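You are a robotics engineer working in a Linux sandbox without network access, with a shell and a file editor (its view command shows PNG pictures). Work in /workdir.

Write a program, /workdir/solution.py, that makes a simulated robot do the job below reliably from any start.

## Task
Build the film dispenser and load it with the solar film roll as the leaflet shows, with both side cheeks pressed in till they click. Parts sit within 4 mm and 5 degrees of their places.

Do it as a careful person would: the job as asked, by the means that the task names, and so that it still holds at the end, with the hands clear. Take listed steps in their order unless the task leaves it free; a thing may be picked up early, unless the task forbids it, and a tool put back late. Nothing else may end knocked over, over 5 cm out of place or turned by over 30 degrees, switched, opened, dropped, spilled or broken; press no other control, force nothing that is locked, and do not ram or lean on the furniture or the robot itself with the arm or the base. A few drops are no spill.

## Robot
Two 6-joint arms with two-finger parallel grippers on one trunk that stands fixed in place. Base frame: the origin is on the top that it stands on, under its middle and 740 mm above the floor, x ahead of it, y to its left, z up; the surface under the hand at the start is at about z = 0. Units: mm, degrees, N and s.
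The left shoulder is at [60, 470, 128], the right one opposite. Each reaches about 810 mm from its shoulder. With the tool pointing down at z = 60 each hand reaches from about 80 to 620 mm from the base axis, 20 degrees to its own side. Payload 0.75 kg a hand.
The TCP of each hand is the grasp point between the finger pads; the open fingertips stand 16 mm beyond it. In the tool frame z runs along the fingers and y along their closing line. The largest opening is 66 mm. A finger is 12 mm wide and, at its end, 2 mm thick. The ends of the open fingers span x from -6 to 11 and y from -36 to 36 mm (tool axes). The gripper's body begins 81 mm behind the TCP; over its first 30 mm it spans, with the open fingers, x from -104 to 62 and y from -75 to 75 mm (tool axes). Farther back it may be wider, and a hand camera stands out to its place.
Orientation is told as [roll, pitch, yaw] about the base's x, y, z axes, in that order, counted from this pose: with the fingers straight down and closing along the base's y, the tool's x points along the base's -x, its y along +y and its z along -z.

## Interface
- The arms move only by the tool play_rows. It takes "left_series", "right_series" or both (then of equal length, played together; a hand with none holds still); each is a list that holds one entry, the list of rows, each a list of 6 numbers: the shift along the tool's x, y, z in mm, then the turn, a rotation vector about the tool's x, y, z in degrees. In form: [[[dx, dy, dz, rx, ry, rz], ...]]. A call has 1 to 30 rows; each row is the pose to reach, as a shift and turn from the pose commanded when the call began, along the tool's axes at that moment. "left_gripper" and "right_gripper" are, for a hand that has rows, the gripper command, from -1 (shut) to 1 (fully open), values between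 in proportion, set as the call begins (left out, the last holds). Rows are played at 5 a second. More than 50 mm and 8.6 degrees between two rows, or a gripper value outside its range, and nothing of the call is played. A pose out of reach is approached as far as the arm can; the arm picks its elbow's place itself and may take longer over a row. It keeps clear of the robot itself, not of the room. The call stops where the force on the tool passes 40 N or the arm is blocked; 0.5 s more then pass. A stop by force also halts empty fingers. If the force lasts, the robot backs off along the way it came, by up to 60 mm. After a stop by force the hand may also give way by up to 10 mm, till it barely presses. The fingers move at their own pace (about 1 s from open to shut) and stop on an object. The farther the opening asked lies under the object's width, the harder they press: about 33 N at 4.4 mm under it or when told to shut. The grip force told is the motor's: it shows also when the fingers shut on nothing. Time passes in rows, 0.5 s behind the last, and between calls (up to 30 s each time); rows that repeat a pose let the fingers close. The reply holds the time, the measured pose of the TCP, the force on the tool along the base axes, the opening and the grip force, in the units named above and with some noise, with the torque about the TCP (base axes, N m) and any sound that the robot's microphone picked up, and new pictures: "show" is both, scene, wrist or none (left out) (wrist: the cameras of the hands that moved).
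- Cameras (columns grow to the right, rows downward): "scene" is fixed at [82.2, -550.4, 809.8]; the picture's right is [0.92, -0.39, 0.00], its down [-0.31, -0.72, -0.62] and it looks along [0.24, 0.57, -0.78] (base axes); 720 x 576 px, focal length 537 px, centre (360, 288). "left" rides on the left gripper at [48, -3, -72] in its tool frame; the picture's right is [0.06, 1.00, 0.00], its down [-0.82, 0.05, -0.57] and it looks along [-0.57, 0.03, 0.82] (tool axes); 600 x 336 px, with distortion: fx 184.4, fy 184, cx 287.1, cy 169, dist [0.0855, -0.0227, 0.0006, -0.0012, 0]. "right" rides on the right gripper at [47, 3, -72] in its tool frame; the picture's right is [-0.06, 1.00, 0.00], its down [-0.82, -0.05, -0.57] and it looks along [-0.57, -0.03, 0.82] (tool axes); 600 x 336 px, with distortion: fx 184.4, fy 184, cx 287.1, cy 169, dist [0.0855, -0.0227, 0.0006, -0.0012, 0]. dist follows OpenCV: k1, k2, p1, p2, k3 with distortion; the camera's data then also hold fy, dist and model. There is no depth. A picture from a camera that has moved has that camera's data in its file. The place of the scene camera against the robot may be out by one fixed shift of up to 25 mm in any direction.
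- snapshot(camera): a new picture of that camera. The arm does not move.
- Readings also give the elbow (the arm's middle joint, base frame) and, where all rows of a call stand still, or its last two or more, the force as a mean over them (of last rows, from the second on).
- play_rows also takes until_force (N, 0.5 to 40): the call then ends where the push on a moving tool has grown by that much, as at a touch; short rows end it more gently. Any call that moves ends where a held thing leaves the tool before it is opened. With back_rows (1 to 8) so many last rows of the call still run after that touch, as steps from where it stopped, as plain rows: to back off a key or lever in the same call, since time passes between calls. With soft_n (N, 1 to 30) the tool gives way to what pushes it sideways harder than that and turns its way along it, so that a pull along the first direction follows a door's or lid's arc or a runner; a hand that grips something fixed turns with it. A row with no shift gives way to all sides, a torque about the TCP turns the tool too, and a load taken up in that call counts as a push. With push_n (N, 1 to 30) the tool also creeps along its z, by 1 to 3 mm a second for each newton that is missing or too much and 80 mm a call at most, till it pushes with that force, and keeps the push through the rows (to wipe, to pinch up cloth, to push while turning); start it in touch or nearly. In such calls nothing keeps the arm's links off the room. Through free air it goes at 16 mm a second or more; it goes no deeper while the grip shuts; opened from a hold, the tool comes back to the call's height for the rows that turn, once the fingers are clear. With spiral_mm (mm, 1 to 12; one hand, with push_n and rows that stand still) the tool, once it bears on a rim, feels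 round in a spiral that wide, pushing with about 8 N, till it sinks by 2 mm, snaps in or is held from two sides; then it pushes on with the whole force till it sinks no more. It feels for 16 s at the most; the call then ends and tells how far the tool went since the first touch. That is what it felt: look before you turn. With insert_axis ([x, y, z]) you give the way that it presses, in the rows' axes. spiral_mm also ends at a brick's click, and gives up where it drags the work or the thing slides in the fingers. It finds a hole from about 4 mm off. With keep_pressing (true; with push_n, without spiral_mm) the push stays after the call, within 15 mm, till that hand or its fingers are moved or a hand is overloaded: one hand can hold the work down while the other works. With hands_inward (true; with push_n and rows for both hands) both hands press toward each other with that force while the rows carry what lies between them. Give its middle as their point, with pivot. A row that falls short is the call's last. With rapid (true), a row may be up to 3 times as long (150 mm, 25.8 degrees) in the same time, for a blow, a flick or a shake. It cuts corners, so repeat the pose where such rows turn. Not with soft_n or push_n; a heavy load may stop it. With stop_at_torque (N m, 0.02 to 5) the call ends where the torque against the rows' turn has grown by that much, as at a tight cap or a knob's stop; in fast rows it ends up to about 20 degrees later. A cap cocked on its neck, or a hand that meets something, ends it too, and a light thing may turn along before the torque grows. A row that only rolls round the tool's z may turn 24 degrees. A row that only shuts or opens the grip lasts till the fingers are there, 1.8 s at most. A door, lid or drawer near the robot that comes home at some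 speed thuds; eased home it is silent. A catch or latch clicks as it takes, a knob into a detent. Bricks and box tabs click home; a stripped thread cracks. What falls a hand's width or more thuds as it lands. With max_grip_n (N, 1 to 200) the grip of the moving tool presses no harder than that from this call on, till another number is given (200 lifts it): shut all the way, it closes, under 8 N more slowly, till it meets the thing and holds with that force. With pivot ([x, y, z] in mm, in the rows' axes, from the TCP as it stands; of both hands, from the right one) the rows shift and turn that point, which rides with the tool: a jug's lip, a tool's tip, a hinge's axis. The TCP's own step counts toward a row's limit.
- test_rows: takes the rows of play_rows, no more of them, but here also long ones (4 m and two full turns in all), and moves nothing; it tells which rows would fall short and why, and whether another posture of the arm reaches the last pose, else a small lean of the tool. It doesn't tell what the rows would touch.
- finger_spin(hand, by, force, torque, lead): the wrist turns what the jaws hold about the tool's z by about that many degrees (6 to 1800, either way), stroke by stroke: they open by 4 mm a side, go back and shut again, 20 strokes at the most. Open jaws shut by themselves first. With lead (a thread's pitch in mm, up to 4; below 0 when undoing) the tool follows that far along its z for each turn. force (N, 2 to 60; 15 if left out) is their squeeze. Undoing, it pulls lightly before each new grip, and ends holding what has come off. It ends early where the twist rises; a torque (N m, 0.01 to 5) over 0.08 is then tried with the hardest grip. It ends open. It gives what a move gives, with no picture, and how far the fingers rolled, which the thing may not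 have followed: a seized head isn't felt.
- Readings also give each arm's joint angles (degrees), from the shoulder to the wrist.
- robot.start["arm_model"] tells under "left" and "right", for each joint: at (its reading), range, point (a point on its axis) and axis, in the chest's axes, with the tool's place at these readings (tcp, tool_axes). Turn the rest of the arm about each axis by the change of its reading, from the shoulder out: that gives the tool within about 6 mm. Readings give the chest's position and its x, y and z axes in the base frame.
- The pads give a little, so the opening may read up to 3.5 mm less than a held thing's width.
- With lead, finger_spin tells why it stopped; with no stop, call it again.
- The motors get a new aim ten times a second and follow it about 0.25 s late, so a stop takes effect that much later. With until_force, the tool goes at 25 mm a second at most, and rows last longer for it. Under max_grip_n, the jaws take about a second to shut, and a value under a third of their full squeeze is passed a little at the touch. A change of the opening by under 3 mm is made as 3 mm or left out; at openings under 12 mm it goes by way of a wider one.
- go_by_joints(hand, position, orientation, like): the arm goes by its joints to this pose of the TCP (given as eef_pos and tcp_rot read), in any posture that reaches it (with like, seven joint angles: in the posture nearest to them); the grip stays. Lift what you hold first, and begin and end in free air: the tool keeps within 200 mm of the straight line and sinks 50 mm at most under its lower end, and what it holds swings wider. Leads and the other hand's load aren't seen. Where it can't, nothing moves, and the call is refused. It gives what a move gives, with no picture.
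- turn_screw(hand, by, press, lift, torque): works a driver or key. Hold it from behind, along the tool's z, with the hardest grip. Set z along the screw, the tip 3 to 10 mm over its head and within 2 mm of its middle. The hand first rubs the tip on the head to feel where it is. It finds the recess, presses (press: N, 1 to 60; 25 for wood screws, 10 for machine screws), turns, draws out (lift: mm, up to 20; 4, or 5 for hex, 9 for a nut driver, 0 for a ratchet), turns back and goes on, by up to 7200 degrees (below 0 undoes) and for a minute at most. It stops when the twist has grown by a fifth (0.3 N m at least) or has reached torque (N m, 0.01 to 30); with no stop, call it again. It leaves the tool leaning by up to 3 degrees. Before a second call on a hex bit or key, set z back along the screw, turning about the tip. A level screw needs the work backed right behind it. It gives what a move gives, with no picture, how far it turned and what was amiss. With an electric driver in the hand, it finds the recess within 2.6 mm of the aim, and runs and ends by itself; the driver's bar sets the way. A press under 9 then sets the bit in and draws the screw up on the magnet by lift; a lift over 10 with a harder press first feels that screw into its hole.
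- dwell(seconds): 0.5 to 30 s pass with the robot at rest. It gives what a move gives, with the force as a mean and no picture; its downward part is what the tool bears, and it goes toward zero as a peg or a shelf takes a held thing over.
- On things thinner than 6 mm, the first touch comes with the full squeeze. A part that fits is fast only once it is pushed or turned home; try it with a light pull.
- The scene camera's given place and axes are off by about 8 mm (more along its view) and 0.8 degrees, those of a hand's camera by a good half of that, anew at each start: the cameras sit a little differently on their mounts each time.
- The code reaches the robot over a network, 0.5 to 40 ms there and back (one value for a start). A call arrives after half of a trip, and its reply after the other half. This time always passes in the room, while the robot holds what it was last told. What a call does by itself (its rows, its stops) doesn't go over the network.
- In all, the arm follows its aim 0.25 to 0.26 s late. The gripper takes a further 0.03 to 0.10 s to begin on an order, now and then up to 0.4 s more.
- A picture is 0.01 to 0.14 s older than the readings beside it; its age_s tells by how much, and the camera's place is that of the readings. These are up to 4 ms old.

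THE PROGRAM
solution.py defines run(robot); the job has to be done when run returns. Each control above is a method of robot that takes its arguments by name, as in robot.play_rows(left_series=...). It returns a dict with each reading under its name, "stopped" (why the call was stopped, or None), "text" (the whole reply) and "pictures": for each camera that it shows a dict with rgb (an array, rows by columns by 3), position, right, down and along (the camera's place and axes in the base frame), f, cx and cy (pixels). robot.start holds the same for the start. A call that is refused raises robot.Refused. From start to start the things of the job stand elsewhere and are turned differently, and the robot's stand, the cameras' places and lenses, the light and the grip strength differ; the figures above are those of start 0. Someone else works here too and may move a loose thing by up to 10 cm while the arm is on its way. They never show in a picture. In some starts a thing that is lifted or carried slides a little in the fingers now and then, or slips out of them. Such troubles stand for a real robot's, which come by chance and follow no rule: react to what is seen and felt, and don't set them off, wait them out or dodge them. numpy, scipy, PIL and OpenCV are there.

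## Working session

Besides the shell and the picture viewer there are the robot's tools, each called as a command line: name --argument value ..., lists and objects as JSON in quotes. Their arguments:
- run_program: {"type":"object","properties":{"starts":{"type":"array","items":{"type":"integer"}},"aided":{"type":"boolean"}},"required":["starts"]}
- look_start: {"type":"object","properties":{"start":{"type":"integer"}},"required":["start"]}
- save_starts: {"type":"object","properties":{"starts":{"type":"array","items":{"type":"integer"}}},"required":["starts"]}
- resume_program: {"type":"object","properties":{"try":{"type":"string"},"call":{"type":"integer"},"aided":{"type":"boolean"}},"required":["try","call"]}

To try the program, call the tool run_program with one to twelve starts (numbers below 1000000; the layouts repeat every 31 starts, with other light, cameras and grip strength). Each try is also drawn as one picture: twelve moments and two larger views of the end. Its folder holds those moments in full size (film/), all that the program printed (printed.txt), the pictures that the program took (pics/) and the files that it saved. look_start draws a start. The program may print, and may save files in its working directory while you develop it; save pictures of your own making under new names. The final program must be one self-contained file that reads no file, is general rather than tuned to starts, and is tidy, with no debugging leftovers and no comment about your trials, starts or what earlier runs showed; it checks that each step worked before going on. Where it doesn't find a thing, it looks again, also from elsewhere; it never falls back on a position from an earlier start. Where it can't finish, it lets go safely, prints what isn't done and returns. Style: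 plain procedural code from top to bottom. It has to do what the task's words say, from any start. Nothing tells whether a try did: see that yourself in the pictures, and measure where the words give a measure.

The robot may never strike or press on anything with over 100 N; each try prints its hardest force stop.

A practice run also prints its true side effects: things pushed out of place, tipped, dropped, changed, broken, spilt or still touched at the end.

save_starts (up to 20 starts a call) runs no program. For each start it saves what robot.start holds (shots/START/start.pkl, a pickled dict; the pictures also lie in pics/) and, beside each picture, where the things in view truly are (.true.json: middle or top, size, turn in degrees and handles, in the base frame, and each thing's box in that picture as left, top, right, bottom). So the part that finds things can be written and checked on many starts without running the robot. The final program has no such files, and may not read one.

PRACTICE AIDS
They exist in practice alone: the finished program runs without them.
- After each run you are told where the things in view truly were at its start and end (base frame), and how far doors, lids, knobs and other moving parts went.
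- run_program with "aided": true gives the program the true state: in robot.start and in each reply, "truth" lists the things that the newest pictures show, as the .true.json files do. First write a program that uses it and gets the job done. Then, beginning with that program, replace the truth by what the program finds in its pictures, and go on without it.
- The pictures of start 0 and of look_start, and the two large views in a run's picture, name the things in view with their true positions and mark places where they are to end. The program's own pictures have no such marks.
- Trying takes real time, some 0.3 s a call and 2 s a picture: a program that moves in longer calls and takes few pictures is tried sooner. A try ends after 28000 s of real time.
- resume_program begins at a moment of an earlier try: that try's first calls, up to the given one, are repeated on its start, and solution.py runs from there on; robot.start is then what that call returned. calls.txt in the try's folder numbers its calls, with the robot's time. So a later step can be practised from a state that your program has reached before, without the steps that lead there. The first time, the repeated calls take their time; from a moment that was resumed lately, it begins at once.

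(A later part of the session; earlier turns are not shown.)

```bash
cd /workdir && cat src/1_geometry.py src/2_shapes.py src/3_arm.py
```

```text
"""Builds the film dispenser and loads it with the solar film roll.

The hand cameras find the parts and, by looking at the base, measure the errors of the arms. One hand
then fetches a part while the other one watches it being lined up with its seat. Poses are 4 x 4
matrices; lengths are in mm, angles in degrees, forces in N.
"""
from contextlib import suppress
from functools import cache
from itertools import product
from types import SimpleNamespace as Record

import cv2
import numpy as np
from numpy.linalg import inv, norm
from scipy.optimize import least_squares
from scipy.spatial import ConvexHull
from scipy.spatial.transform import Rotation


class Trouble(Exception):
    """A step did not go as planned."""


# ---------------------------------------------------------------- poses

X, Y, Z = range(3)


def shift(x, y, z):
    pose = np.zeros(np.broadcast(x, y, z).shape + (4, 4)) + np.eye(4)
    pose[..., X, 3], pose[..., Y, 3], pose[..., Z, 3] = x, y, z
    return pose


def turn(axis, angle):
    pose = np.zeros(np.shape(angle) + (4, 4)) + np.eye(4)
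    i, j = (axis + 1) % 3, (axis + 2) % 3
    pose[..., i, i] = pose[..., j, j] = np.cos(np.radians(angle))
    pose[..., j, i] = np.sin(np.radians(angle))
    pose[..., i, j] = -pose[..., j, i]
    return pose


def step(change):
    """The pose for a shift and a rotation vector."""
    change = np.array(change, float)
    pose = shift(*change.T[:3])
    pose[..., :3, :3] = Rotation.from_rotvec(change[..., 3:], degrees=True).as_matrix()
    return pose


def unstep(pose):
    rotation = Rotation.from_matrix(pose[..., :3, :3]).as_rotvec(degrees=True)
    return np.concatenate([pose[..., :3, 3], rotation], -1)


def apply(pose, points):
    return points @ pose[..., :3, :3].swapaxes(-1, -2) + pose[..., None, :3, 3]


def unit(vectors):
    return vectors / (norm(vectors, axis=-1, keepdims=True) + 1e-12)


# ---------------------------------------------------------------- shapes of the things

GREY, RIM, YELLOW, BLUE, TEAL, WHITE, BLACK, TABLE, OTHER = range(9)


def solid(points, colour):
    """A convex body: its bounding planes, and its edges as two ends and two face normals."""
    points = np.array(points, float)
    hull = ConvexHull(points)
    faces = np.round(hull.equations, 5) + 0.0
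    edges = []
    for i, corners in enumerate(hull.simplices):
        for k, j in enumerate(hull.neighbors[i]):
            skin_side = np.ptp(points[:, Z]) < 0.3 and max(faces[i, Z], faces[j, Z]) < 0.9
            if j > i and faces[i, :3] @ faces[j, :3] < 0.9999 and not skin_side:
                edges.append([*points[np.delete(corners, k)], faces[i, :3], faces[j, :3]])
    return Record(planes=np.unique(faces, axis=0), first=np.array([0]), colour=np.array([colour]),
                  edges=np.array(edges), owner=np.zeros(len(edges), int))


def box(x, y, z, colour):
    return solid(list(product(x, y, z)), colour)


def rod(half_length, radius, colour, sides=24):
    angles = np.arange(sides) * 2 * np.pi / sides
    ring = radius * np.c_[np.cos(angles), np.sin(angles)]
    return solid([(x, y, z) for x in (-half_length, half_length) for y, z in ring], colour)


def join(shapes):
    planes = np.cumsum([0] + [len(shape.planes) for shape in shapes])
    bodies = np.cumsum([0] + [len(shape.first) for shape in shapes])
    return Record(planes=np.vstack([shape.planes for shape in shapes]),
                  first=np.concatenate([shape.first + n for shape, n in zip(shapes, planes)]),
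                  colour=np.concatenate([shape.colour for shape in shapes]),
                  edges=np.vstack([shape.edges for shape in shapes]),
                  owner=np.concatenate([shape.owner + n for shape, n in zip(shapes, bodies)]))


def placed(shape, pose):
    edges = shape.edges @ pose[:3, :3].T
    edges[:, :2] += pose[:3, 3]
    return Record(planes=shape.planes @ inv(pose), first=shape.first, colour=shape.colour, edges=edges,
                  owner=shape.owner)


def cast(shape, eye, rays, margin=0.0):
    """How far each ray runs until it meets the shape (inf: never), and which body it meets."""
    rate = rays.astype('f4') @ shape.planes[:, :3].T.astype('f4')
    height = (shape.planes[:, :3] @ eye + shape.planes[:, 3] - margin).astype('f4')
    crossing = -height / np.where(abs(rate) < 1e-9, 1e-9, rate)
    entry = np.maximum.reduceat(np.where(rate <= -1e-9, crossing, -1e9), shape.first, axis=1)
    leave = np.minimum.reduceat(np.where(rate > -1e-9, crossing, 1e9), shape.first, axis=1)
    entry = np.where((entry < leave) & (leave > 0), entry, np.inf)
    return entry.min(1), entry.argmin(1)


def distance_to(shape, points):
    """A lower bound of each point's distance from the shape."""
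    planes = shape.planes.astype('f4')
    heights = planes[:, :3] @ points.reshape(-1, 3).T.astype('f4') + planes[:, 3:]
    bodies = [body.max(0) for body in np.split(heights, shape.first[1:])]
    return np.min(bodies, axis=0).reshape(points.shape[:-1])


PLATE_BOTTOM, PLATE_TOP, END_WALL_TOP, SIDE_WALL_TOP = 3.0, 8.8, 20.8, 23.2
CHANNEL_X, CHANNEL_Y = 128.3, 2.6
CHEEK_FOOT = 72.0  # below the cheek's origin, which is where the fingers pinch its tower
INNER_NOTCH, OUTER_NOTCH, NOTCH_FLOOR = 22.0, 60.0, 30.0
ROLLER_RADIUS, PIN_RADIUS, FILM_RADIUS = 11.0, 4.0, 27.0


def base_shape():
    """x runs from channel to channel, and the FILM OUT stripe lies towards -y."""
    channel = []
    for side in (-1, 1):
        section = [(5.5, PLATE_TOP), (5.5, END_WALL_TOP), (7.1, SIDE_WALL_TOP - 0.1),
                   (11.6, SIDE_WALL_TOP - 0.1), (11.6, PLATE_TOP)]
        end = (side * 75.85, side * 81.2)
        channel += [solid([(side * x, y, z) for x, z in section for y in (-76.5, 76.5)], GREY),
                    box((side * 7.1, side * 11.6), (-76.5, 76.5), (SIDE_WALL_TOP - 0.1, SIDE_WALL_TOP), RIM),
                    box((-11.4, 11.4), end, (PLATE_TOP, END_WALL_TOP - 0.1), GREY),
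                    box((-11.4, 11.4), end, (END_WALL_TOP - 0.1, END_WALL_TOP), RIM)]
    return join([box((-150, 150), (-92.5, 92.5), (PLATE_BOTTOM, PLATE_TOP), GREY),
                 box((-110.8, 110.8), (-91.4, -74.4), (PLATE_TOP, PLATE_TOP + 0.2), YELLOW),
                 *[placed(join(channel), shift(x, CHANNEL_Y, 0)) for x in (-CHANNEL_X, CHANNEL_X)]])


def cheek_shape():
    """x runs through the cheek, y along its foot."""
    def tooth(left, right, low, top):
        return [(left, low), (right, low), (right, top - 4.2), (right - 2.6, top), (left + 2.6, top),
                (left, top - 4.2)]

    teeth = [tooth(INNER_NOTCH + 4.5, OUTER_NOTCH - 4.5, 20, 50.2), tooth(OUTER_NOTCH + 4.5, 75, 20, 50.2),
             tooth(4.8, 13.5, 70, 120)]
    halves = [[(75, 0), (75, NOTCH_FLOOR)], [(17.5, 20), (17.5, 43), (13.5, 52.5)], [(13.5, 40), (13.5, 85.4)]]
    profiles = teeth + [[(-y, z) for y, z in profile] for profile in teeth]
    profiles += [half + [(-y, z) for y, z in half] for half in halves]
    return join([solid([(x, y, z - CHEEK_FOOT) for x in (-5, 5) for y, z in profile], BLUE)
                 for profile in profiles])


def roller_shape(colour):
    return join([rod(120, ROLLER_RADIUS, colour), rod(138, PIN_RADIUS, OTHER, 8)])


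@cache
def fingers_shape(width):
    """Both fingers in the tool's frame, from cross sections along them."""
    sections = [(16, (-4, 7), (0, 2.5)), (-37, (-20, 20.5), (3, 21)), (-55, (-26, 31), (4, 20)),
                (-81, (-30, 32), (4, 20))]
    return join([solid([(x, side * (y + width / 2), z) for z, xs, ys in sections[i:i + 2]
                        for x in xs for y in ys], OTHER) for side in (-1, 1) for i in range(3)])


def row_of_balls(start, end, count):
    """Balls (x, y, z, radius) stand for whatever moves when room is checked."""
    return np.linspace(start, end, count)


BASE = base_shape()
CHEEK = cheek_shape()
CHEEK_IN_STAND = join([CHEEK, box((-11, 11), (-81, 81), (-9 - CHEEK_FOOT, 14 - CHEEK_FOOT), OTHER)])
FILM_ROLL = join([rod(119, FILM_RADIUS - 0.5, TEAL, 32), rod(119.2, FILM_RADIUS - 0.6, OTHER, 32)])
LEAFLET = join([solid([(x, y + back, z) for x in (-210, 210) for y, z in ((-97, 0), (50.5, 265))
                       for back in (0, 3)], WHITE),
                solid([(x, y, z) for x in (-190, 190) for y, z in ((-90, 0), (40, 235), (97, 0))], OTHER)])
CHEEK_BALLS = np.vstack([row_of_balls((0, -68, z - CHEEK_FOOT, 8), (0, 68, z - CHEEK_FOOT, 8), 9)
                         for z in (8, 42)] + [row_of_balls((0, 0, -10, 14), (0, 0, 36, 14), 3)])
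ROLLER_BALLS = row_of_balls((-128, 0, 0, 12), (128, 0, 0, 12), 17)
FILM_BALLS = row_of_balls((-103, 0, 0, 30), (103, 0, 0, 30), 9)


# ---------------------------------------------------------------- model of an arm

SHOULDERS = {'left': (60, 470, 128), 'right': (60, -470, 128)}
UPPER_ARM, FOREARM, HAND = (60, 0, 300), 300, 199.7
LOWEST_JOINTS = np.array([-165, -98, 35, -120, 12, -168])
HIGHEST_JOINTS = np.array([165, 65, 168, 120, 120, 168])
STIFFNESS = np.radians([43e3, 265e3, 227e3, 10.4e3, 37e3, 10.4e3])  # N mm per degree
OPEN = 66.0
UPPER_ARM_BALLS = row_of_balls((0, 0, 60, 42), (20, 0, 300, 50), 6)
FOREARM_BALLS = row_of_balls((0, 0, 0, 48), (250, 0, 0, 42), 7)
HAND_BALLS = np.vstack([row_of_balls((-14, -60, -97, 22), (-14, 60, -97, 22), 6),
                        row_of_balls((12, -60, -97, 22), (12, 60, -97, 22), 6),
                        row_of_balls((-55, 0, -122, 30), (-92, 0, -118, 36), 2),
                        row_of_balls((30, 0, -92, 14), (48, 0, -86, 18), 2),
                        row_of_balls((0, 0, -135, 44), (0, 0, -200, 48), 3)])
FINGER_BALLS = np.vstack([row_of_balls((side * 4, 1.5, 14, 2), (side * 13, 13, -40, 12), 6)
                          for side in (-1, 1)] + [(-16, 12, -62, 14), (16, 12, -62, 14)])
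TRUNK_BALLS = np.vstack([[(0, 0, 20, 64), (0, 0, 70, 52)], row_of_balls((0, 0, 110, 32), (-180, 0, 600, 32), 12),
                         *[[(x, y, 0, 112), (x, y, z - 20, 66)] for x, y, z in SHOULDERS.values()]])
MOUNT_BALLS = np.array([(x, y, 48, 110) for x, y, _ in SHOULDERS.values()])  # the robot keeps its hands out of these


def links(arm, q):
    """The frame behind each joint; the last one is the tool's."""
    q = np.moveaxis(np.asarray(q, float), -1, 0)
    waist = shift(*SHOULDERS[arm.name]) @ turn(Z, q[0])
    upper = waist @ turn(Y, q[1])
    elbow = upper @ shift(*UPPER_ARM) @ turn(Y, q[2] - 90)
    twist = elbow @ shift(FOREARM, 0, 0) @ turn(X, q[3])
    wrist = twist @ turn(Y, q[4])
    return waist, upper, elbow, twist, wrist, wrist @ turn(X, q[5]) @ shift(HAND, 0, 0) @ turn(Y, 90)


def tool_pose(arm, q=None):
    return links(arm, arm.q if q is None else q)[-1]


def joints_for(arm, pose):
    """Joint angles with the elbow up. A pose beyond the reach gives a stretched elbow."""
    x, y, z = np.moveaxis(pose[..., :3, 3] - HAND * pose[..., :3, Z] - SHOULDERS[arm.name], -1, 0)
    radius, upper = np.hypot(x, y), norm(UPPER_ARM)
    span = np.hypot(radius, z)
    cosine = (upper ** 2 + span ** 2 - FOREARM ** 2) / (2 * upper * span)
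    rise = np.arctan2(z, radius) + np.arccos(np.clip(cosine, -1, 1))
    waist = np.degrees(np.arctan2(y, x))
    shoulder = np.degrees(np.arctan2(UPPER_ARM[Z], UPPER_ARM[X]) - rise)
    dip = np.degrees(np.arctan2(upper * np.sin(rise) - z, radius - upper * np.cos(rise)))
    hand = turn(Y, -dip) @ turn(Z, -waist) @ pose @ turn(Y, -90)
    wrist = np.degrees([np.arctan2(hand[..., Y, X], -hand[..., Z, X]), np.arccos(hand[..., X, X].clip(-1, 1)),
                        np.arctan2(hand[..., X, Y], hand[..., X, Z])])
    return np.stack([waist, shoulder, dip - shoulder + 90, *wrist], -1)


def joint_room(q):
    """Degrees left before the nearest joint limit, or before the camera mount meets the forearm."""
    folded = np.interp(abs(q[..., 5]), (100, 140), (120, 98)) - q[..., 4]
    return np.minimum(np.minimum(q - LOWEST_JOINTS, HIGHEST_JOINTS - q).min(-1), folded)


def friction_band(arm, q):
    """Middle and half width of the range by which a resting joint's command may differ from its angle."""
    waist, _, elbow, twist, _, _ = links(arm, q)
    upper_load = (inv(waist) @ twist)[X, 3] / 400
    fore_load = waist[:3, X] @ elbow[:3, X]
    high = np.array([0.11, 0.22 - 0.34 * upper_load, -0.04 * fore_load, 0.14, 0.18, 0.2])
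    low = np.array([-0.11, 0.3 - 1.93 * upper_load, -0.93 * fore_load, -0.14, -0.18, -0.2])
    return (high + low) / 2, np.maximum(0.43 * (high - low), 0.05)


def give_under(arm, q, force):
    """How far beyond its angle each joint must be commanded for the tool to push with this force."""
    frames = links(arm, q)
    tip = frames[-1][:3, 3]
    levers = [np.cross(frame[:3, axis], tip - frame[:3, 3]) for frame, axis in zip(frames, (Z, Y, Y, X, Y, Z))]
    return np.array(levers) @ force / STIFFNESS


def carry_balls(pose, balls):
    centres = apply(pose, balls[:, :3])
    return np.concatenate([centres, np.broadcast_to(balls[:, 3:], centres.shape[:-1] + (1,))], -1)


def hand_balls(width):
    finger = FINGER_BALLS + (0, width / 2, 0, 0)
    return np.vstack([HAND_BALLS, finger, finger * (1, -1, 1, 1)])


def arm_balls(arm):
    """The room that an arm takes up now, and in the postures that it has claimed."""
    _, upper, elbow, _, _, tool = links(arm, [arm.q, *arm.claims])
    return np.concatenate([carry_balls(upper, UPPER_ARM_BALLS), carry_balls(elbow, FOREARM_BALLS),
                           carry_balls(tool, hand_balls(arm.width))], 1).reshape(-1, 4)
```

```bash
cd /workdir && cat src/4_vision.py
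```

```text
# ---------------------------------------------------------------- pictures

PICTURE = np.array([600, 336])


def project(lens, points):
    x, y = np.moveaxis(points[..., :2] / np.maximum(points[..., 2:], 1e-3), -1, 0)
    k1, k2, p1, p2, k3 = lens.distortion
    square = np.minimum(x * x + y * y, 3.8)
    gain = 1 + square * (k1 + square * (k2 + square * k3))
    bent = [x * gain + 2 * p1 * x * y + p2 * (square + 2 * x * x),
            y * gain + 2 * p2 * x * y + p1 * (square + 2 * y * y)]
    return np.stack(bent, -1) * lens.focal + lens.centre


def rays_through(lens, pixels):
    rays = np.concatenate([(pixels - lens.centre) / lens.focal, np.ones_like(pixels[..., :1])], -1)
    for _ in range(5):
        rays[..., :2] += 0.9 * (pixels - project(lens, rays)) / lens.focal
    return rays


def in_picture(pixels, border):
    return ((pixels > border) & (pixels < PICTURE - 1 - border)).all(-1)


def sample(image, pixels):
    return cv2.remap(image, pixels.astype('f4'), None, cv2.INTER_LINEAR, borderMode=cv2.BORDER_REPLICATE)


def log_colours(rgb):
    """Red over green, blue over green, and green itself, as logarithms."""
    red, green, blue = np.moveaxis(np.log(rgb + 8), -1, 0)
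    return np.stack([red - green, blue - green, green], -1)


def table_tint(images):
    """The grey-green of the table as one camera renders it."""
    red, blue, level = log_colours(np.array(images)[:, ::2, ::2]).reshape(-1, 3).T
    lit = (level > 4.1) & (level < 5.5)
    counts = np.histogram2d(red[lit], blue[lit], bins=80, range=[(-0.5, 0.3), (-0.45, 0.35)])[0]
    counts = cv2.GaussianBlur(counts, (0, 0), 1.5)
    peaks = (counts == cv2.dilate(counts, np.ones((5, 5)))) & (counts > 0.04 * counts.max())
    tints = np.argwhere(peaks) * 0.01 - (0.495, 0.445)
    odds = np.log(counts[peaks]) - ((tints.sum(1) + 0.16) / 0.05) ** 2 / 2 - (np.ptp(tints, 1) / 0.25) ** 2 / 2
    near = lit & (norm(np.c_[red, blue] - tints[odds.argmax()], axis=1) < 0.035)
    return np.median([red[near], blue[near]], axis=1)


def relative_colours(image, tint):
    """Log colours counted from the table's, which takes out colour cast and exposure."""
    colours = log_colours(image) - (*tint, 0)
    table = (norm(colours[..., :2], axis=-1) < 0.04) & (colours[..., 2] > 4.1)
    level = np.median(colours[table][:, 2]) if table.sum() > 3000 else 5.1
    burnt_out = image.min(-1, keepdims=True) > 247
    return np.where(burnt_out, (0.1, 0.1, 0.5), colours - (0, 0, level)).astype('f4')


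def likeness(colours, colour):
    """How well relative colours suit one of the things' colours, from 0 to 1."""
    def over(value, softness):
        return 0.5 + 0.5 * np.tanh(value / softness)

    red, blue, level = np.moveaxis(colours, -1, 0)
    if colour == TABLE:
        return over(0.06 - np.hypot(red, blue), 0.02)
    if colour == YELLOW:
        return over(-blue - 0.1 - 0.8 * np.maximum(red, 0.15), 0.1)
    if colour == BLUE:
        return over(blue - 0.31 + 0.1 * np.clip(-level - 0.4, 0, 1), 0.06)
    if colour == TEAL:
        return over(0.03 - red, 0.05) * over(blue - 0.07, 0.03) * over(0.36 - blue, 0.05)
    if colour == BLACK:
        return over(-level - 0.45, 0.15) * over(0.33 - blue, 0.06) * over(red + blue - 0.11, 0.05)
    neutral = (over(red + blue - 0.11, 0.05) * over(0.33 - blue, 0.06) * over(0.17 - red + blue, 0.06)
               * over(red + 0.06, 0.05))
    if colour == WHITE:  # brighter than the base's grey, or in the shade at least warmer
        return neutral * np.maximum(over(level - 0.2, 0.1), over(red - blue, 0.025) * over(level + 0.65, 0.2))
    return neutral * over(0.5 - level, 0.1)


def set_camera(view, errors):
    """Places a view's camera, given the arm's six joint errors and the six of the camera's mount."""
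    view.in_tool = step(errors[6:]) @ view.mount
    view.camera = tool_pose(view.arm, view.reading + errors[:6]) @ view.in_tool
    return view.camera


def first_met(view, scenery, rays):
    """The depth and colour of what each ray meets first of the fingers, the robot and the scenery."""
    eye, directions = view.camera[:3, 3], rays @ view.camera[:3, :3].T
    centres, radii = view.balls[:, :3] - eye, view.balls[:, 3] + 3
    along = unit(directions) @ centres.T
    hit = (along > 0) & ((centres ** 2).sum(1) - along ** 2 < radii ** 2)
    fingers = cast(view.fingers, view.in_tool[:3, 3], rays @ view.in_tool[:3, :3].T, view.arm.finger_margin)[0]
    depth = np.minimum(fingers, np.where(hit, along - radii, np.inf).min(1) / norm(rays, axis=1))
    colour = np.where(np.isfinite(depth), BLACK, TABLE)
    for shape in scenery:
        meets, body = cast(shape, eye, directions, 1.5)
        colour, depth = np.where(meets < depth, shape.colour[body], colour), np.minimum(depth, meets)
    return depth, colour


# ---------------------------------------------------------------- fitting a shape to its edges

VIEW_SPREAD = np.array([1.2, 1.2, 1.2, 0.2, 0.2, 0.2])  # what calibration leaves of a camera's error
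BLUR_SPREAD = 0.3  # pixels by which an outline may look too wide or too narrow
WIDE, CLOSE = (12, 8, 5, 3, 3), (4, 3, 3)  # pixels within which the rounds of a fit look for edges
ROUND = 0.01  # the spread of a rod's roll about its axis, which does not show


def outline(view, shape, pose, scenery, gap=4):
    """Points on the edges of the shape that should show in the view, with outward normals."""
    seen_as = inv(view.camera) @ pose
    eye, rotation = inv(seen_as)[:3, 3], seen_as[:3, :3]
    faces = shape.edges[:, 2:]
    facing = ((eye - shape.edges[:, :1]) * faces).sum(2) > 0
    colours = shape.colour[shape.owner]
    skin = facing.all(1) & np.isin(colours, (RIM, YELLOW, TEAL)) & (faces.prod(1).sum(1) < 0.9)
    edges = np.flatnonzero(((facing.sum(1) == 1) | skin) & (colours != OTHER))
    ends = apply(seen_as, shape.edges[edges, :2])
    lengths = norm(ends[:, 1] - ends[:, 0], axis=1) * view.lens.focal[0] / ends[..., Z].mean(1).clip(60)
    counts = np.clip(lengths / gap, 1, 80).astype(int)
    edges = np.repeat(edges, counts)
    spans = shape.edges[edges, 1] - shape.edges[edges, 0]
    ranks = np.arange(len(edges)) - np.repeat(np.cumsum(counts) - counts, counts)
    points = shape.edges[edges, 0] + spans * ((ranks + 0.5) / np.repeat(counts, counts))[:, None]
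    seen = apply(seen_as, points)
    pixels = project(view.lens, seen)
    keep = (seen[:, Z] > 15) & in_picture(pixels, 4)
    edges, spans, points, seen, pixels = edges[keep], spans[keep], points[keep], seen[keep], pixels[keep]
    along = (project(view.lens, apply(seen_as, points + 0.2 * unit(spans))) - pixels) / 0.2
    normals = unit(along)[:, ::-1] * (-1, 1)

    def look_beside(offset):
        depth, body = cast(shape, eye, rays_through(view.lens, pixels + offset * normals) @ rotation)
        return depth, np.where(np.isfinite(depth), body, -1)

    (depth_a, body_a), (depth_b, body_b) = look_beside(-0.25), look_beside(0.25)
    owner, colour, colour_of = shape.owner[edges], colours[edges], np.r_[shape.colour, -1]
    normals[body_b == owner] *= -1
    beside = colour_of[np.where(body_b == owner, body_a, body_b)]
    keep = ((body_a == owner) | (body_b == owner)) & (np.where(body_b == owner, depth_a, depth_b) > seen[:, Z] - 4)
    keep &= (beside != colour) & (colour_of[look_beside(2.5)[1]] != colour)
    keep &= ~((colour == GREY) & (beside >= 0)) & ~((colour == RIM) & (beside == YELLOW))
    keep &= (colour != TEAL) | (norm(eye[1:]) > 110)  # from close by, the film is no more than a mirror
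    for offset in (-2, 2):
        depth, behind = first_met(view, scenery, rays_through(view.lens, pixels + offset * normals))
        keep &= (depth > seen[:, Z]) & (behind != colour)
    if shape is CHEEK:  # the shade below a channel's rim looks like the cheek itself
        for offset in (3, 6, 9):
            keep &= first_met(view, scenery, rays_through(view.lens, pixels + offset * normals))[1] != RIM
    moved = project(view.lens, apply(seen_as @ step(0.01 * np.eye(6)), points[keep]))
    slopes = ((moved - pixels[keep]) * normals[keep]).sum(2).T / 0.01
    return Record(points=points[keep], pixels=pixels[keep], normals=normals[keep], colour=colour[keep],
                  beside=beside[keep], behind=behind[keep], slopes=slopes, scale=norm(along[keep], axis=1))


def match_edges(view, edge, reach):
    """For each outline point: how far out the picture's edge lies, how sure that is, and whether all is blank."""
    if not len(edge.pixels):
        return np.zeros((3, 0))
    offsets = np.arange(-reach - 2.5, reach + 2.51, 0.5)
    pixels = edge.pixels[:, None] + edge.normals[:, None] * offsets[:, None]
    along = edge.normals[:, None, ::-1] * (-1, 1)
    rgb, colours = (np.mean([sample(image, pixels + k * along) for k in (-1, 0, 1)], 0)
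                    for image in (view.image, view.colours))
    inner, outer = slice(1, -9), slice(9, -1)
    sure = np.zeros((len(pixels), len(offsets) - 10))
    for colour in np.unique(edge.colour):
        mine = edge.colour == colour
        like = likeness(colours[mine], colour)
        sure[mine] = like[:, inner] * (1 - like[:, outer])
        if colour == BLUE:  # an unlit face shows no colour
            dark = np.maximum(like, 0.5 - 0.5 * np.tanh((colours[mine, :, 2] + 0.6) / 0.15))
            sure[mine] = np.maximum(sure[mine], 0.6 * dark[:, inner] * (1 - dark[:, outer]))
        if colour == TEAL:  # the film mirrors its surroundings along its outline
            deeper = [sample(view.colours, pixels[mine, inner] - depth * edge.normals[mine, None]) for depth in (0, 3, 6)]
            inside = np.max([weight * likeness(layer, TEAL) for weight, layer in zip((1, 0.8, 0.6), deeper)], axis=0)
            sure[mine] = inside * (1 - like[:, outer])
        if colour == RIM:
            darker = np.clip((colours[mine, 2:-8, 2] - colours[mine, 8:-2, 2]) / 0.2, 0, 1)
            sure[mine] = np.where(edge.beside[mine, None] >= 0, like[:, inner] * darker, sure[mine])
    for backdrop, mine in ((BLUE, edge.behind == BLUE), (TABLE, edge.colour == TEAL)):
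        like = likeness(colours[mine], backdrop)
        sure[mine] = np.maximum(sure[mine], 0.6 * (1 - like[:, inner]) * like[:, outer])
    by_tint = (edge.colour == GREY) | ((edge.colour == RIM) & (edge.beside < 0))  # against shade on the table
    by_tint = by_tint[:, None] | ((edge.colour == BLACK)[:, None] & (likeness(colours[:, outer], TABLE) > 0.4))
    contrast = np.where(by_tint[..., None], (-0.5, 1, -0.5), unit(rgb[:, outer] - rgb[:, inner]))
    change = rgb[:, 2:] - rgb[:, :-2]
    before, here, after = ((change[:, 3 + k:k - 5] * contrast).sum(2) for k in range(3))
    sure *= (here >= before) & (here > after) & (here > np.where(by_tint, 1, 2.5))
    sure *= in_picture(pixels[:, 5:-5], 2)
    strength = np.sqrt(here.clip(0) / (here.clip(0) + 20))
    best = np.arange(len(pixels)), (sure * strength * np.exp(-0.5 * (offsets[5:-5] / reach) ** 2)).argmax(1)
    fraction = (before - after)[best] / np.minimum(before - 2 * here + after, -1e-6)[best]
    blank = norm(np.ptp(colours[:, abs(offsets) <= 3], axis=1), axis=1) < 0.07
    return offsets[5:-5][best[1]] + 0.25 * fraction.clip(-1, 1), sure[best], blank


def adjoint(pose):
    """Turns a small step in the frame of pose's parent into the same motion as a step of pose."""
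    return unstep(inv(pose) @ step(0.01 * np.eye(6)) @ pose).T / 0.01


def guess(shape, pose, spread):
    return Record(shape=shape, pose=pose, spread=spread)


def fit(views, guesses, scenery, reaches=WIDE, trusted=None):
    """Moves guessed shapes onto the edges in the pictures. All cameras but the trusted one may give a little."""
    count, middle = len(guesses), guesses[0].pose
    spreads = [item.spread for item in guesses] + [VIEW_SPREAD * (0.01 if view is trusted else 1) for view in views]
    prior = np.diag(np.r_[np.ravel(spreads), np.full(count * len(views), BLUR_SPREAD)] ** -2.0)
    state = np.zeros(len(prior))
    for reach in reaches:
        steps = step(state[:6 * len(spreads)].reshape(-1, 6))
        poses = [item.pose @ moved for item, moved in zip(guesses, steps)]
        shapes = [placed(item.shape, pose) for item, pose in zip(guesses, poses)]
        rows = []
        for blur, (v, k) in enumerate(product(range(len(views)), range(count)), 6 * len(spreads)):
            pose = middle @ steps[count + v] @ inv(middle) @ poses[k]
            edge = outline(views[v], guesses[k].shape, pose, scenery + shapes[:k] + shapes[k + 1:])
            slopes = np.zeros((len(edge.pixels), len(state)))
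            slopes[:, 6 * k:6 * k + 6] = edge.slopes
            slopes[:, 6 * (count + v):6 * (count + v) + 6] = edge.slopes @ adjoint(inv(middle) @ pose)
            slopes[:, blur] = 1
            offsets, sure, blank = match_edges(views[v], edge, reach)
            telling = edge.slopes[:, :3] ** 2 / (0.25 + (edge.slopes[:, :3] ** 2).sum(1, keepdims=True))
            rows.append((slopes, offsets - state[blur] + slopes @ state, sure, blank, np.full(len(sure), k),
                         telling / (telling.sum(0) + 2)))
        slopes, misses, sure, blank, owners, telling = map(np.concatenate, zip(*rows))
        for scale in np.maximum(reach / np.array([1, 2, 4, 4]), 0.7):
            weights = (sure > 0.25) * sure / (1 + ((misses - slopes @ state) / scale) ** 2) ** 2
            covariance = inv(slopes.T @ (slopes * weights[:, None]) + prior)
            state = covariance @ slopes.T @ (weights * misses)
    good = (sure > 0.25) & (abs(misses - slopes @ state) < 1.2)
    found = []
    for k, item in enumerate(guesses):
        own, hits = slice(6 * k, 6 * k + 6), good[owners == k]
        support = np.min(hits @ telling[owners == k] / (telling[owners == k].sum(0) + 1e-6),
                         where=np.array(item.spread[:3]) > 2.5, initial=1)
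        found.append(Record(shape=item.shape, pose=item.pose @ step(state[own]), change=state[own],
                            covariance=covariance[own, own], spread=np.sqrt(np.diag(covariance)[own]),
                            count=hits.sum(), blank=blank[owners == k].sum(), share=hits.sum() / max(len(hits), 1),
                            support=support))
    return found


def borne_out(found):
    """Do the pictures show enough of the fitted edges, also of those that fix what the guess left open?"""
    return found.count >= 16 and found.share > 0.45 and found.support > 0.22


def merit(found):
    return found.count * found.share ** 2 * (0.2 + found.support)


def slid_by(views, rod, scenery):
    """How far a rod lies off its pose along its own axis, going by where its flanks show and where all is blank."""
    shifts, scores = np.arange(-120, 121, 4), np.zeros(61)
    for view in views:
        edge = outline(view, placed(rod.shape, np.diag([2.2, 1, 1, 1])), rod.pose, scenery)
        offsets, sure, blank = match_edges(view, edge, 2)
        evidence = (1.0 * ((sure > 0.25) & (abs(offsets) < 1.5)) - blank) * np.minimum(edge.scale, 0.7)
        scores += (abs(edge.points[:, X] - shifts[:, None]) < 120) @ evidence
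    gains = scores - scores[shifts == 0] - 0.01 * abs(shifts)
    return shifts[gains.argmax()] if gains.max() > 2.8 else 0


def best_of(views, found, starts, spread, scenery, reaches):
    """The fit that does best from some other starting poses, unless an earlier one does nearly as well."""
    tries = [fit(views, [guess(found.shape, start, spread)], scenery, reaches, views[0])[0] for start in starts]
    return max([found, *filter(borne_out, tries)], key=lambda each: merit(each) * (1.2 if each is found else 1))


def firm_fit(world, views, guesses, scenery):
    """Like fit, trusting the first view. Edges that lie side by side mislead, so several starts are tried."""
    best = fit(views, guesses, scenery, WIDE, views[0])
    for k, item in enumerate(guesses):
        others = scenery + [placed(found.shape, found.pose) for found in best if found is not best[k]]
        spread = np.array(item.spread)
        best[k] = best_of(views, best[k], item.pose @ shift((-3.5, 0, 3.5), 0, 0), spread, others, CLOSE)
        if not borne_out(best[k]):
            offsets = world.random.normal(0, spread, (12, 6)) * np.linspace(0, 6, 12)[:, None]
            best[k] = best_of(views, best[k], item.pose @ step(offsets), 3 * spread, others, WIDE)
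        if best[k].share < 0.7:
            offsets = world.random.normal(0, spread, (8, 6))
            best[k] = best_of(views, best[k], best[k].pose @ step(offsets), spread, others, CLOSE)
        if spread[3] == ROUND:
            slid = slid_by(views, best[k], others)
            if slid or best[k].support < 0.6:
                starts = best[k].pose @ shift(slid + np.arange(-26, 27, 13), 0, 0)
                best[k] = best_of(views, best[k], starts, (5, *spread[1:]), others, WIDE)
    return fit(views, [guess(item.shape, found.pose, item.spread) for item, found in zip(guesses, best)], scenery,
               CLOSE, views[0])


# ---------------------------------------------------------------- searching the table

CELL = 4.0
TABLE_GRID = np.stack(np.meshgrid(np.arange(-120, 780, CELL), np.arange(-780, 720, CELL)), -1)


def colour_map(views, colour, height):
    """The table from above at one height: +1 where the views show the colour, -1 where not, 0 if unseen."""
    total, weight = 0, 0
    points = np.dstack([TABLE_GRID, np.full(TABLE_GRID.shape[:2], height)])
    for view in views:
        seen = apply(inv(view.camera), points)
        pixels = project(view.lens, seen)
        shows = (seen[..., Z] > 40) & in_picture(pixels, 2) & (sample(view.depth, pixels / 4) > seen[..., Z])
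        sharpness = shows * (view.camera[Z, 3] - height) * 1e5 / norm(seen, axis=-1).clip(200) ** 3
        total += sharpness * (2 * sample(likeness(view.colours, colour), pixels) - 1)
        weight += sharpness
    return (total / (weight + 0.05)).astype('f4')


def pattern_kernel(patches, yaw):
    """Each patch is a weight and the ranges of |x| and y that it covers."""
    size = int(max(np.hypot(x[1], max(np.abs(y))) for _, x, y in patches) / CELL) + 1
    u, v = np.meshgrid(*[np.arange(-size, size + 1) * CELL] * 2)
    x, y = np.tensordot(turn(Z, -yaw)[:2, :2], [u, v], 1)
    covers = [(abs(x) >= xs[0]) & (abs(x) <= xs[1]) & (y >= ys[0]) & (y <= ys[1]) for _, xs, ys in patches]
    return sum(patch[0] * cover / cover.sum() for patch, cover in zip(patches, covers)).astype('f4')


def usable_depth(view, scenery, colour):
    """A coarse picture of how deep the view sees; nought where a known thing accounts for the colour."""
    pixels = np.stack(np.meshgrid(*[np.arange(0.0, size, 4) for size in PICTURE]), -1)
    rays = rays_through(view.lens, pixels).reshape(-1, 3)
    depth = first_met(view, [], rays)[0]
    for shape in scenery:
        if colour in shape.colour:
            meets, body = cast(shape, view.camera[:3, 3], rays @ view.camera[:3, :3].T, 3)
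            depth[np.isfinite(meets) & (shape.colour[body] == colour)] = 0
    return cv2.erode(depth.clip(0, 5000).reshape(pixels.shape[:2]).astype('f4'), np.ones((2, 2)))


def search(views, pattern, scenery, count):
    """The best few places for a pattern of colour patches at given heights."""
    for view in views:
        view.depth = usable_depth(view, scenery, pattern.layers[0][0])
    maps = [colour_map(views, colour, height) for colour, height, _ in pattern.layers]
    yaws = np.arange(0, pattern.period, 4)
    scores = np.array([sum(cv2.filter2D(image, -1, pattern_kernel(patches, yaw), borderType=cv2.BORDER_CONSTANT)
                           for image, (_, _, patches) in zip(maps, pattern.layers)) for yaw in yaws])
    places = []
    while len(places) < count and scores.max() > 0.2:
        best, row, column = np.unravel_index(scores.argmax(), scores.shape)
        pose = shift(*TABLE_GRID[row, column], 0) @ turn(Z, yaws[best])
        places.append(pose @ pattern.rest)
        covered = (abs((TABLE_GRID - pose[:2, 3]) @ pose[:2, :2]) < pattern.extent).all(-1)
        scores[np.cos(2 * np.pi * (yaws - yaws[best]) / pattern.period) > -0.5] *= ~covered
    return places
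```

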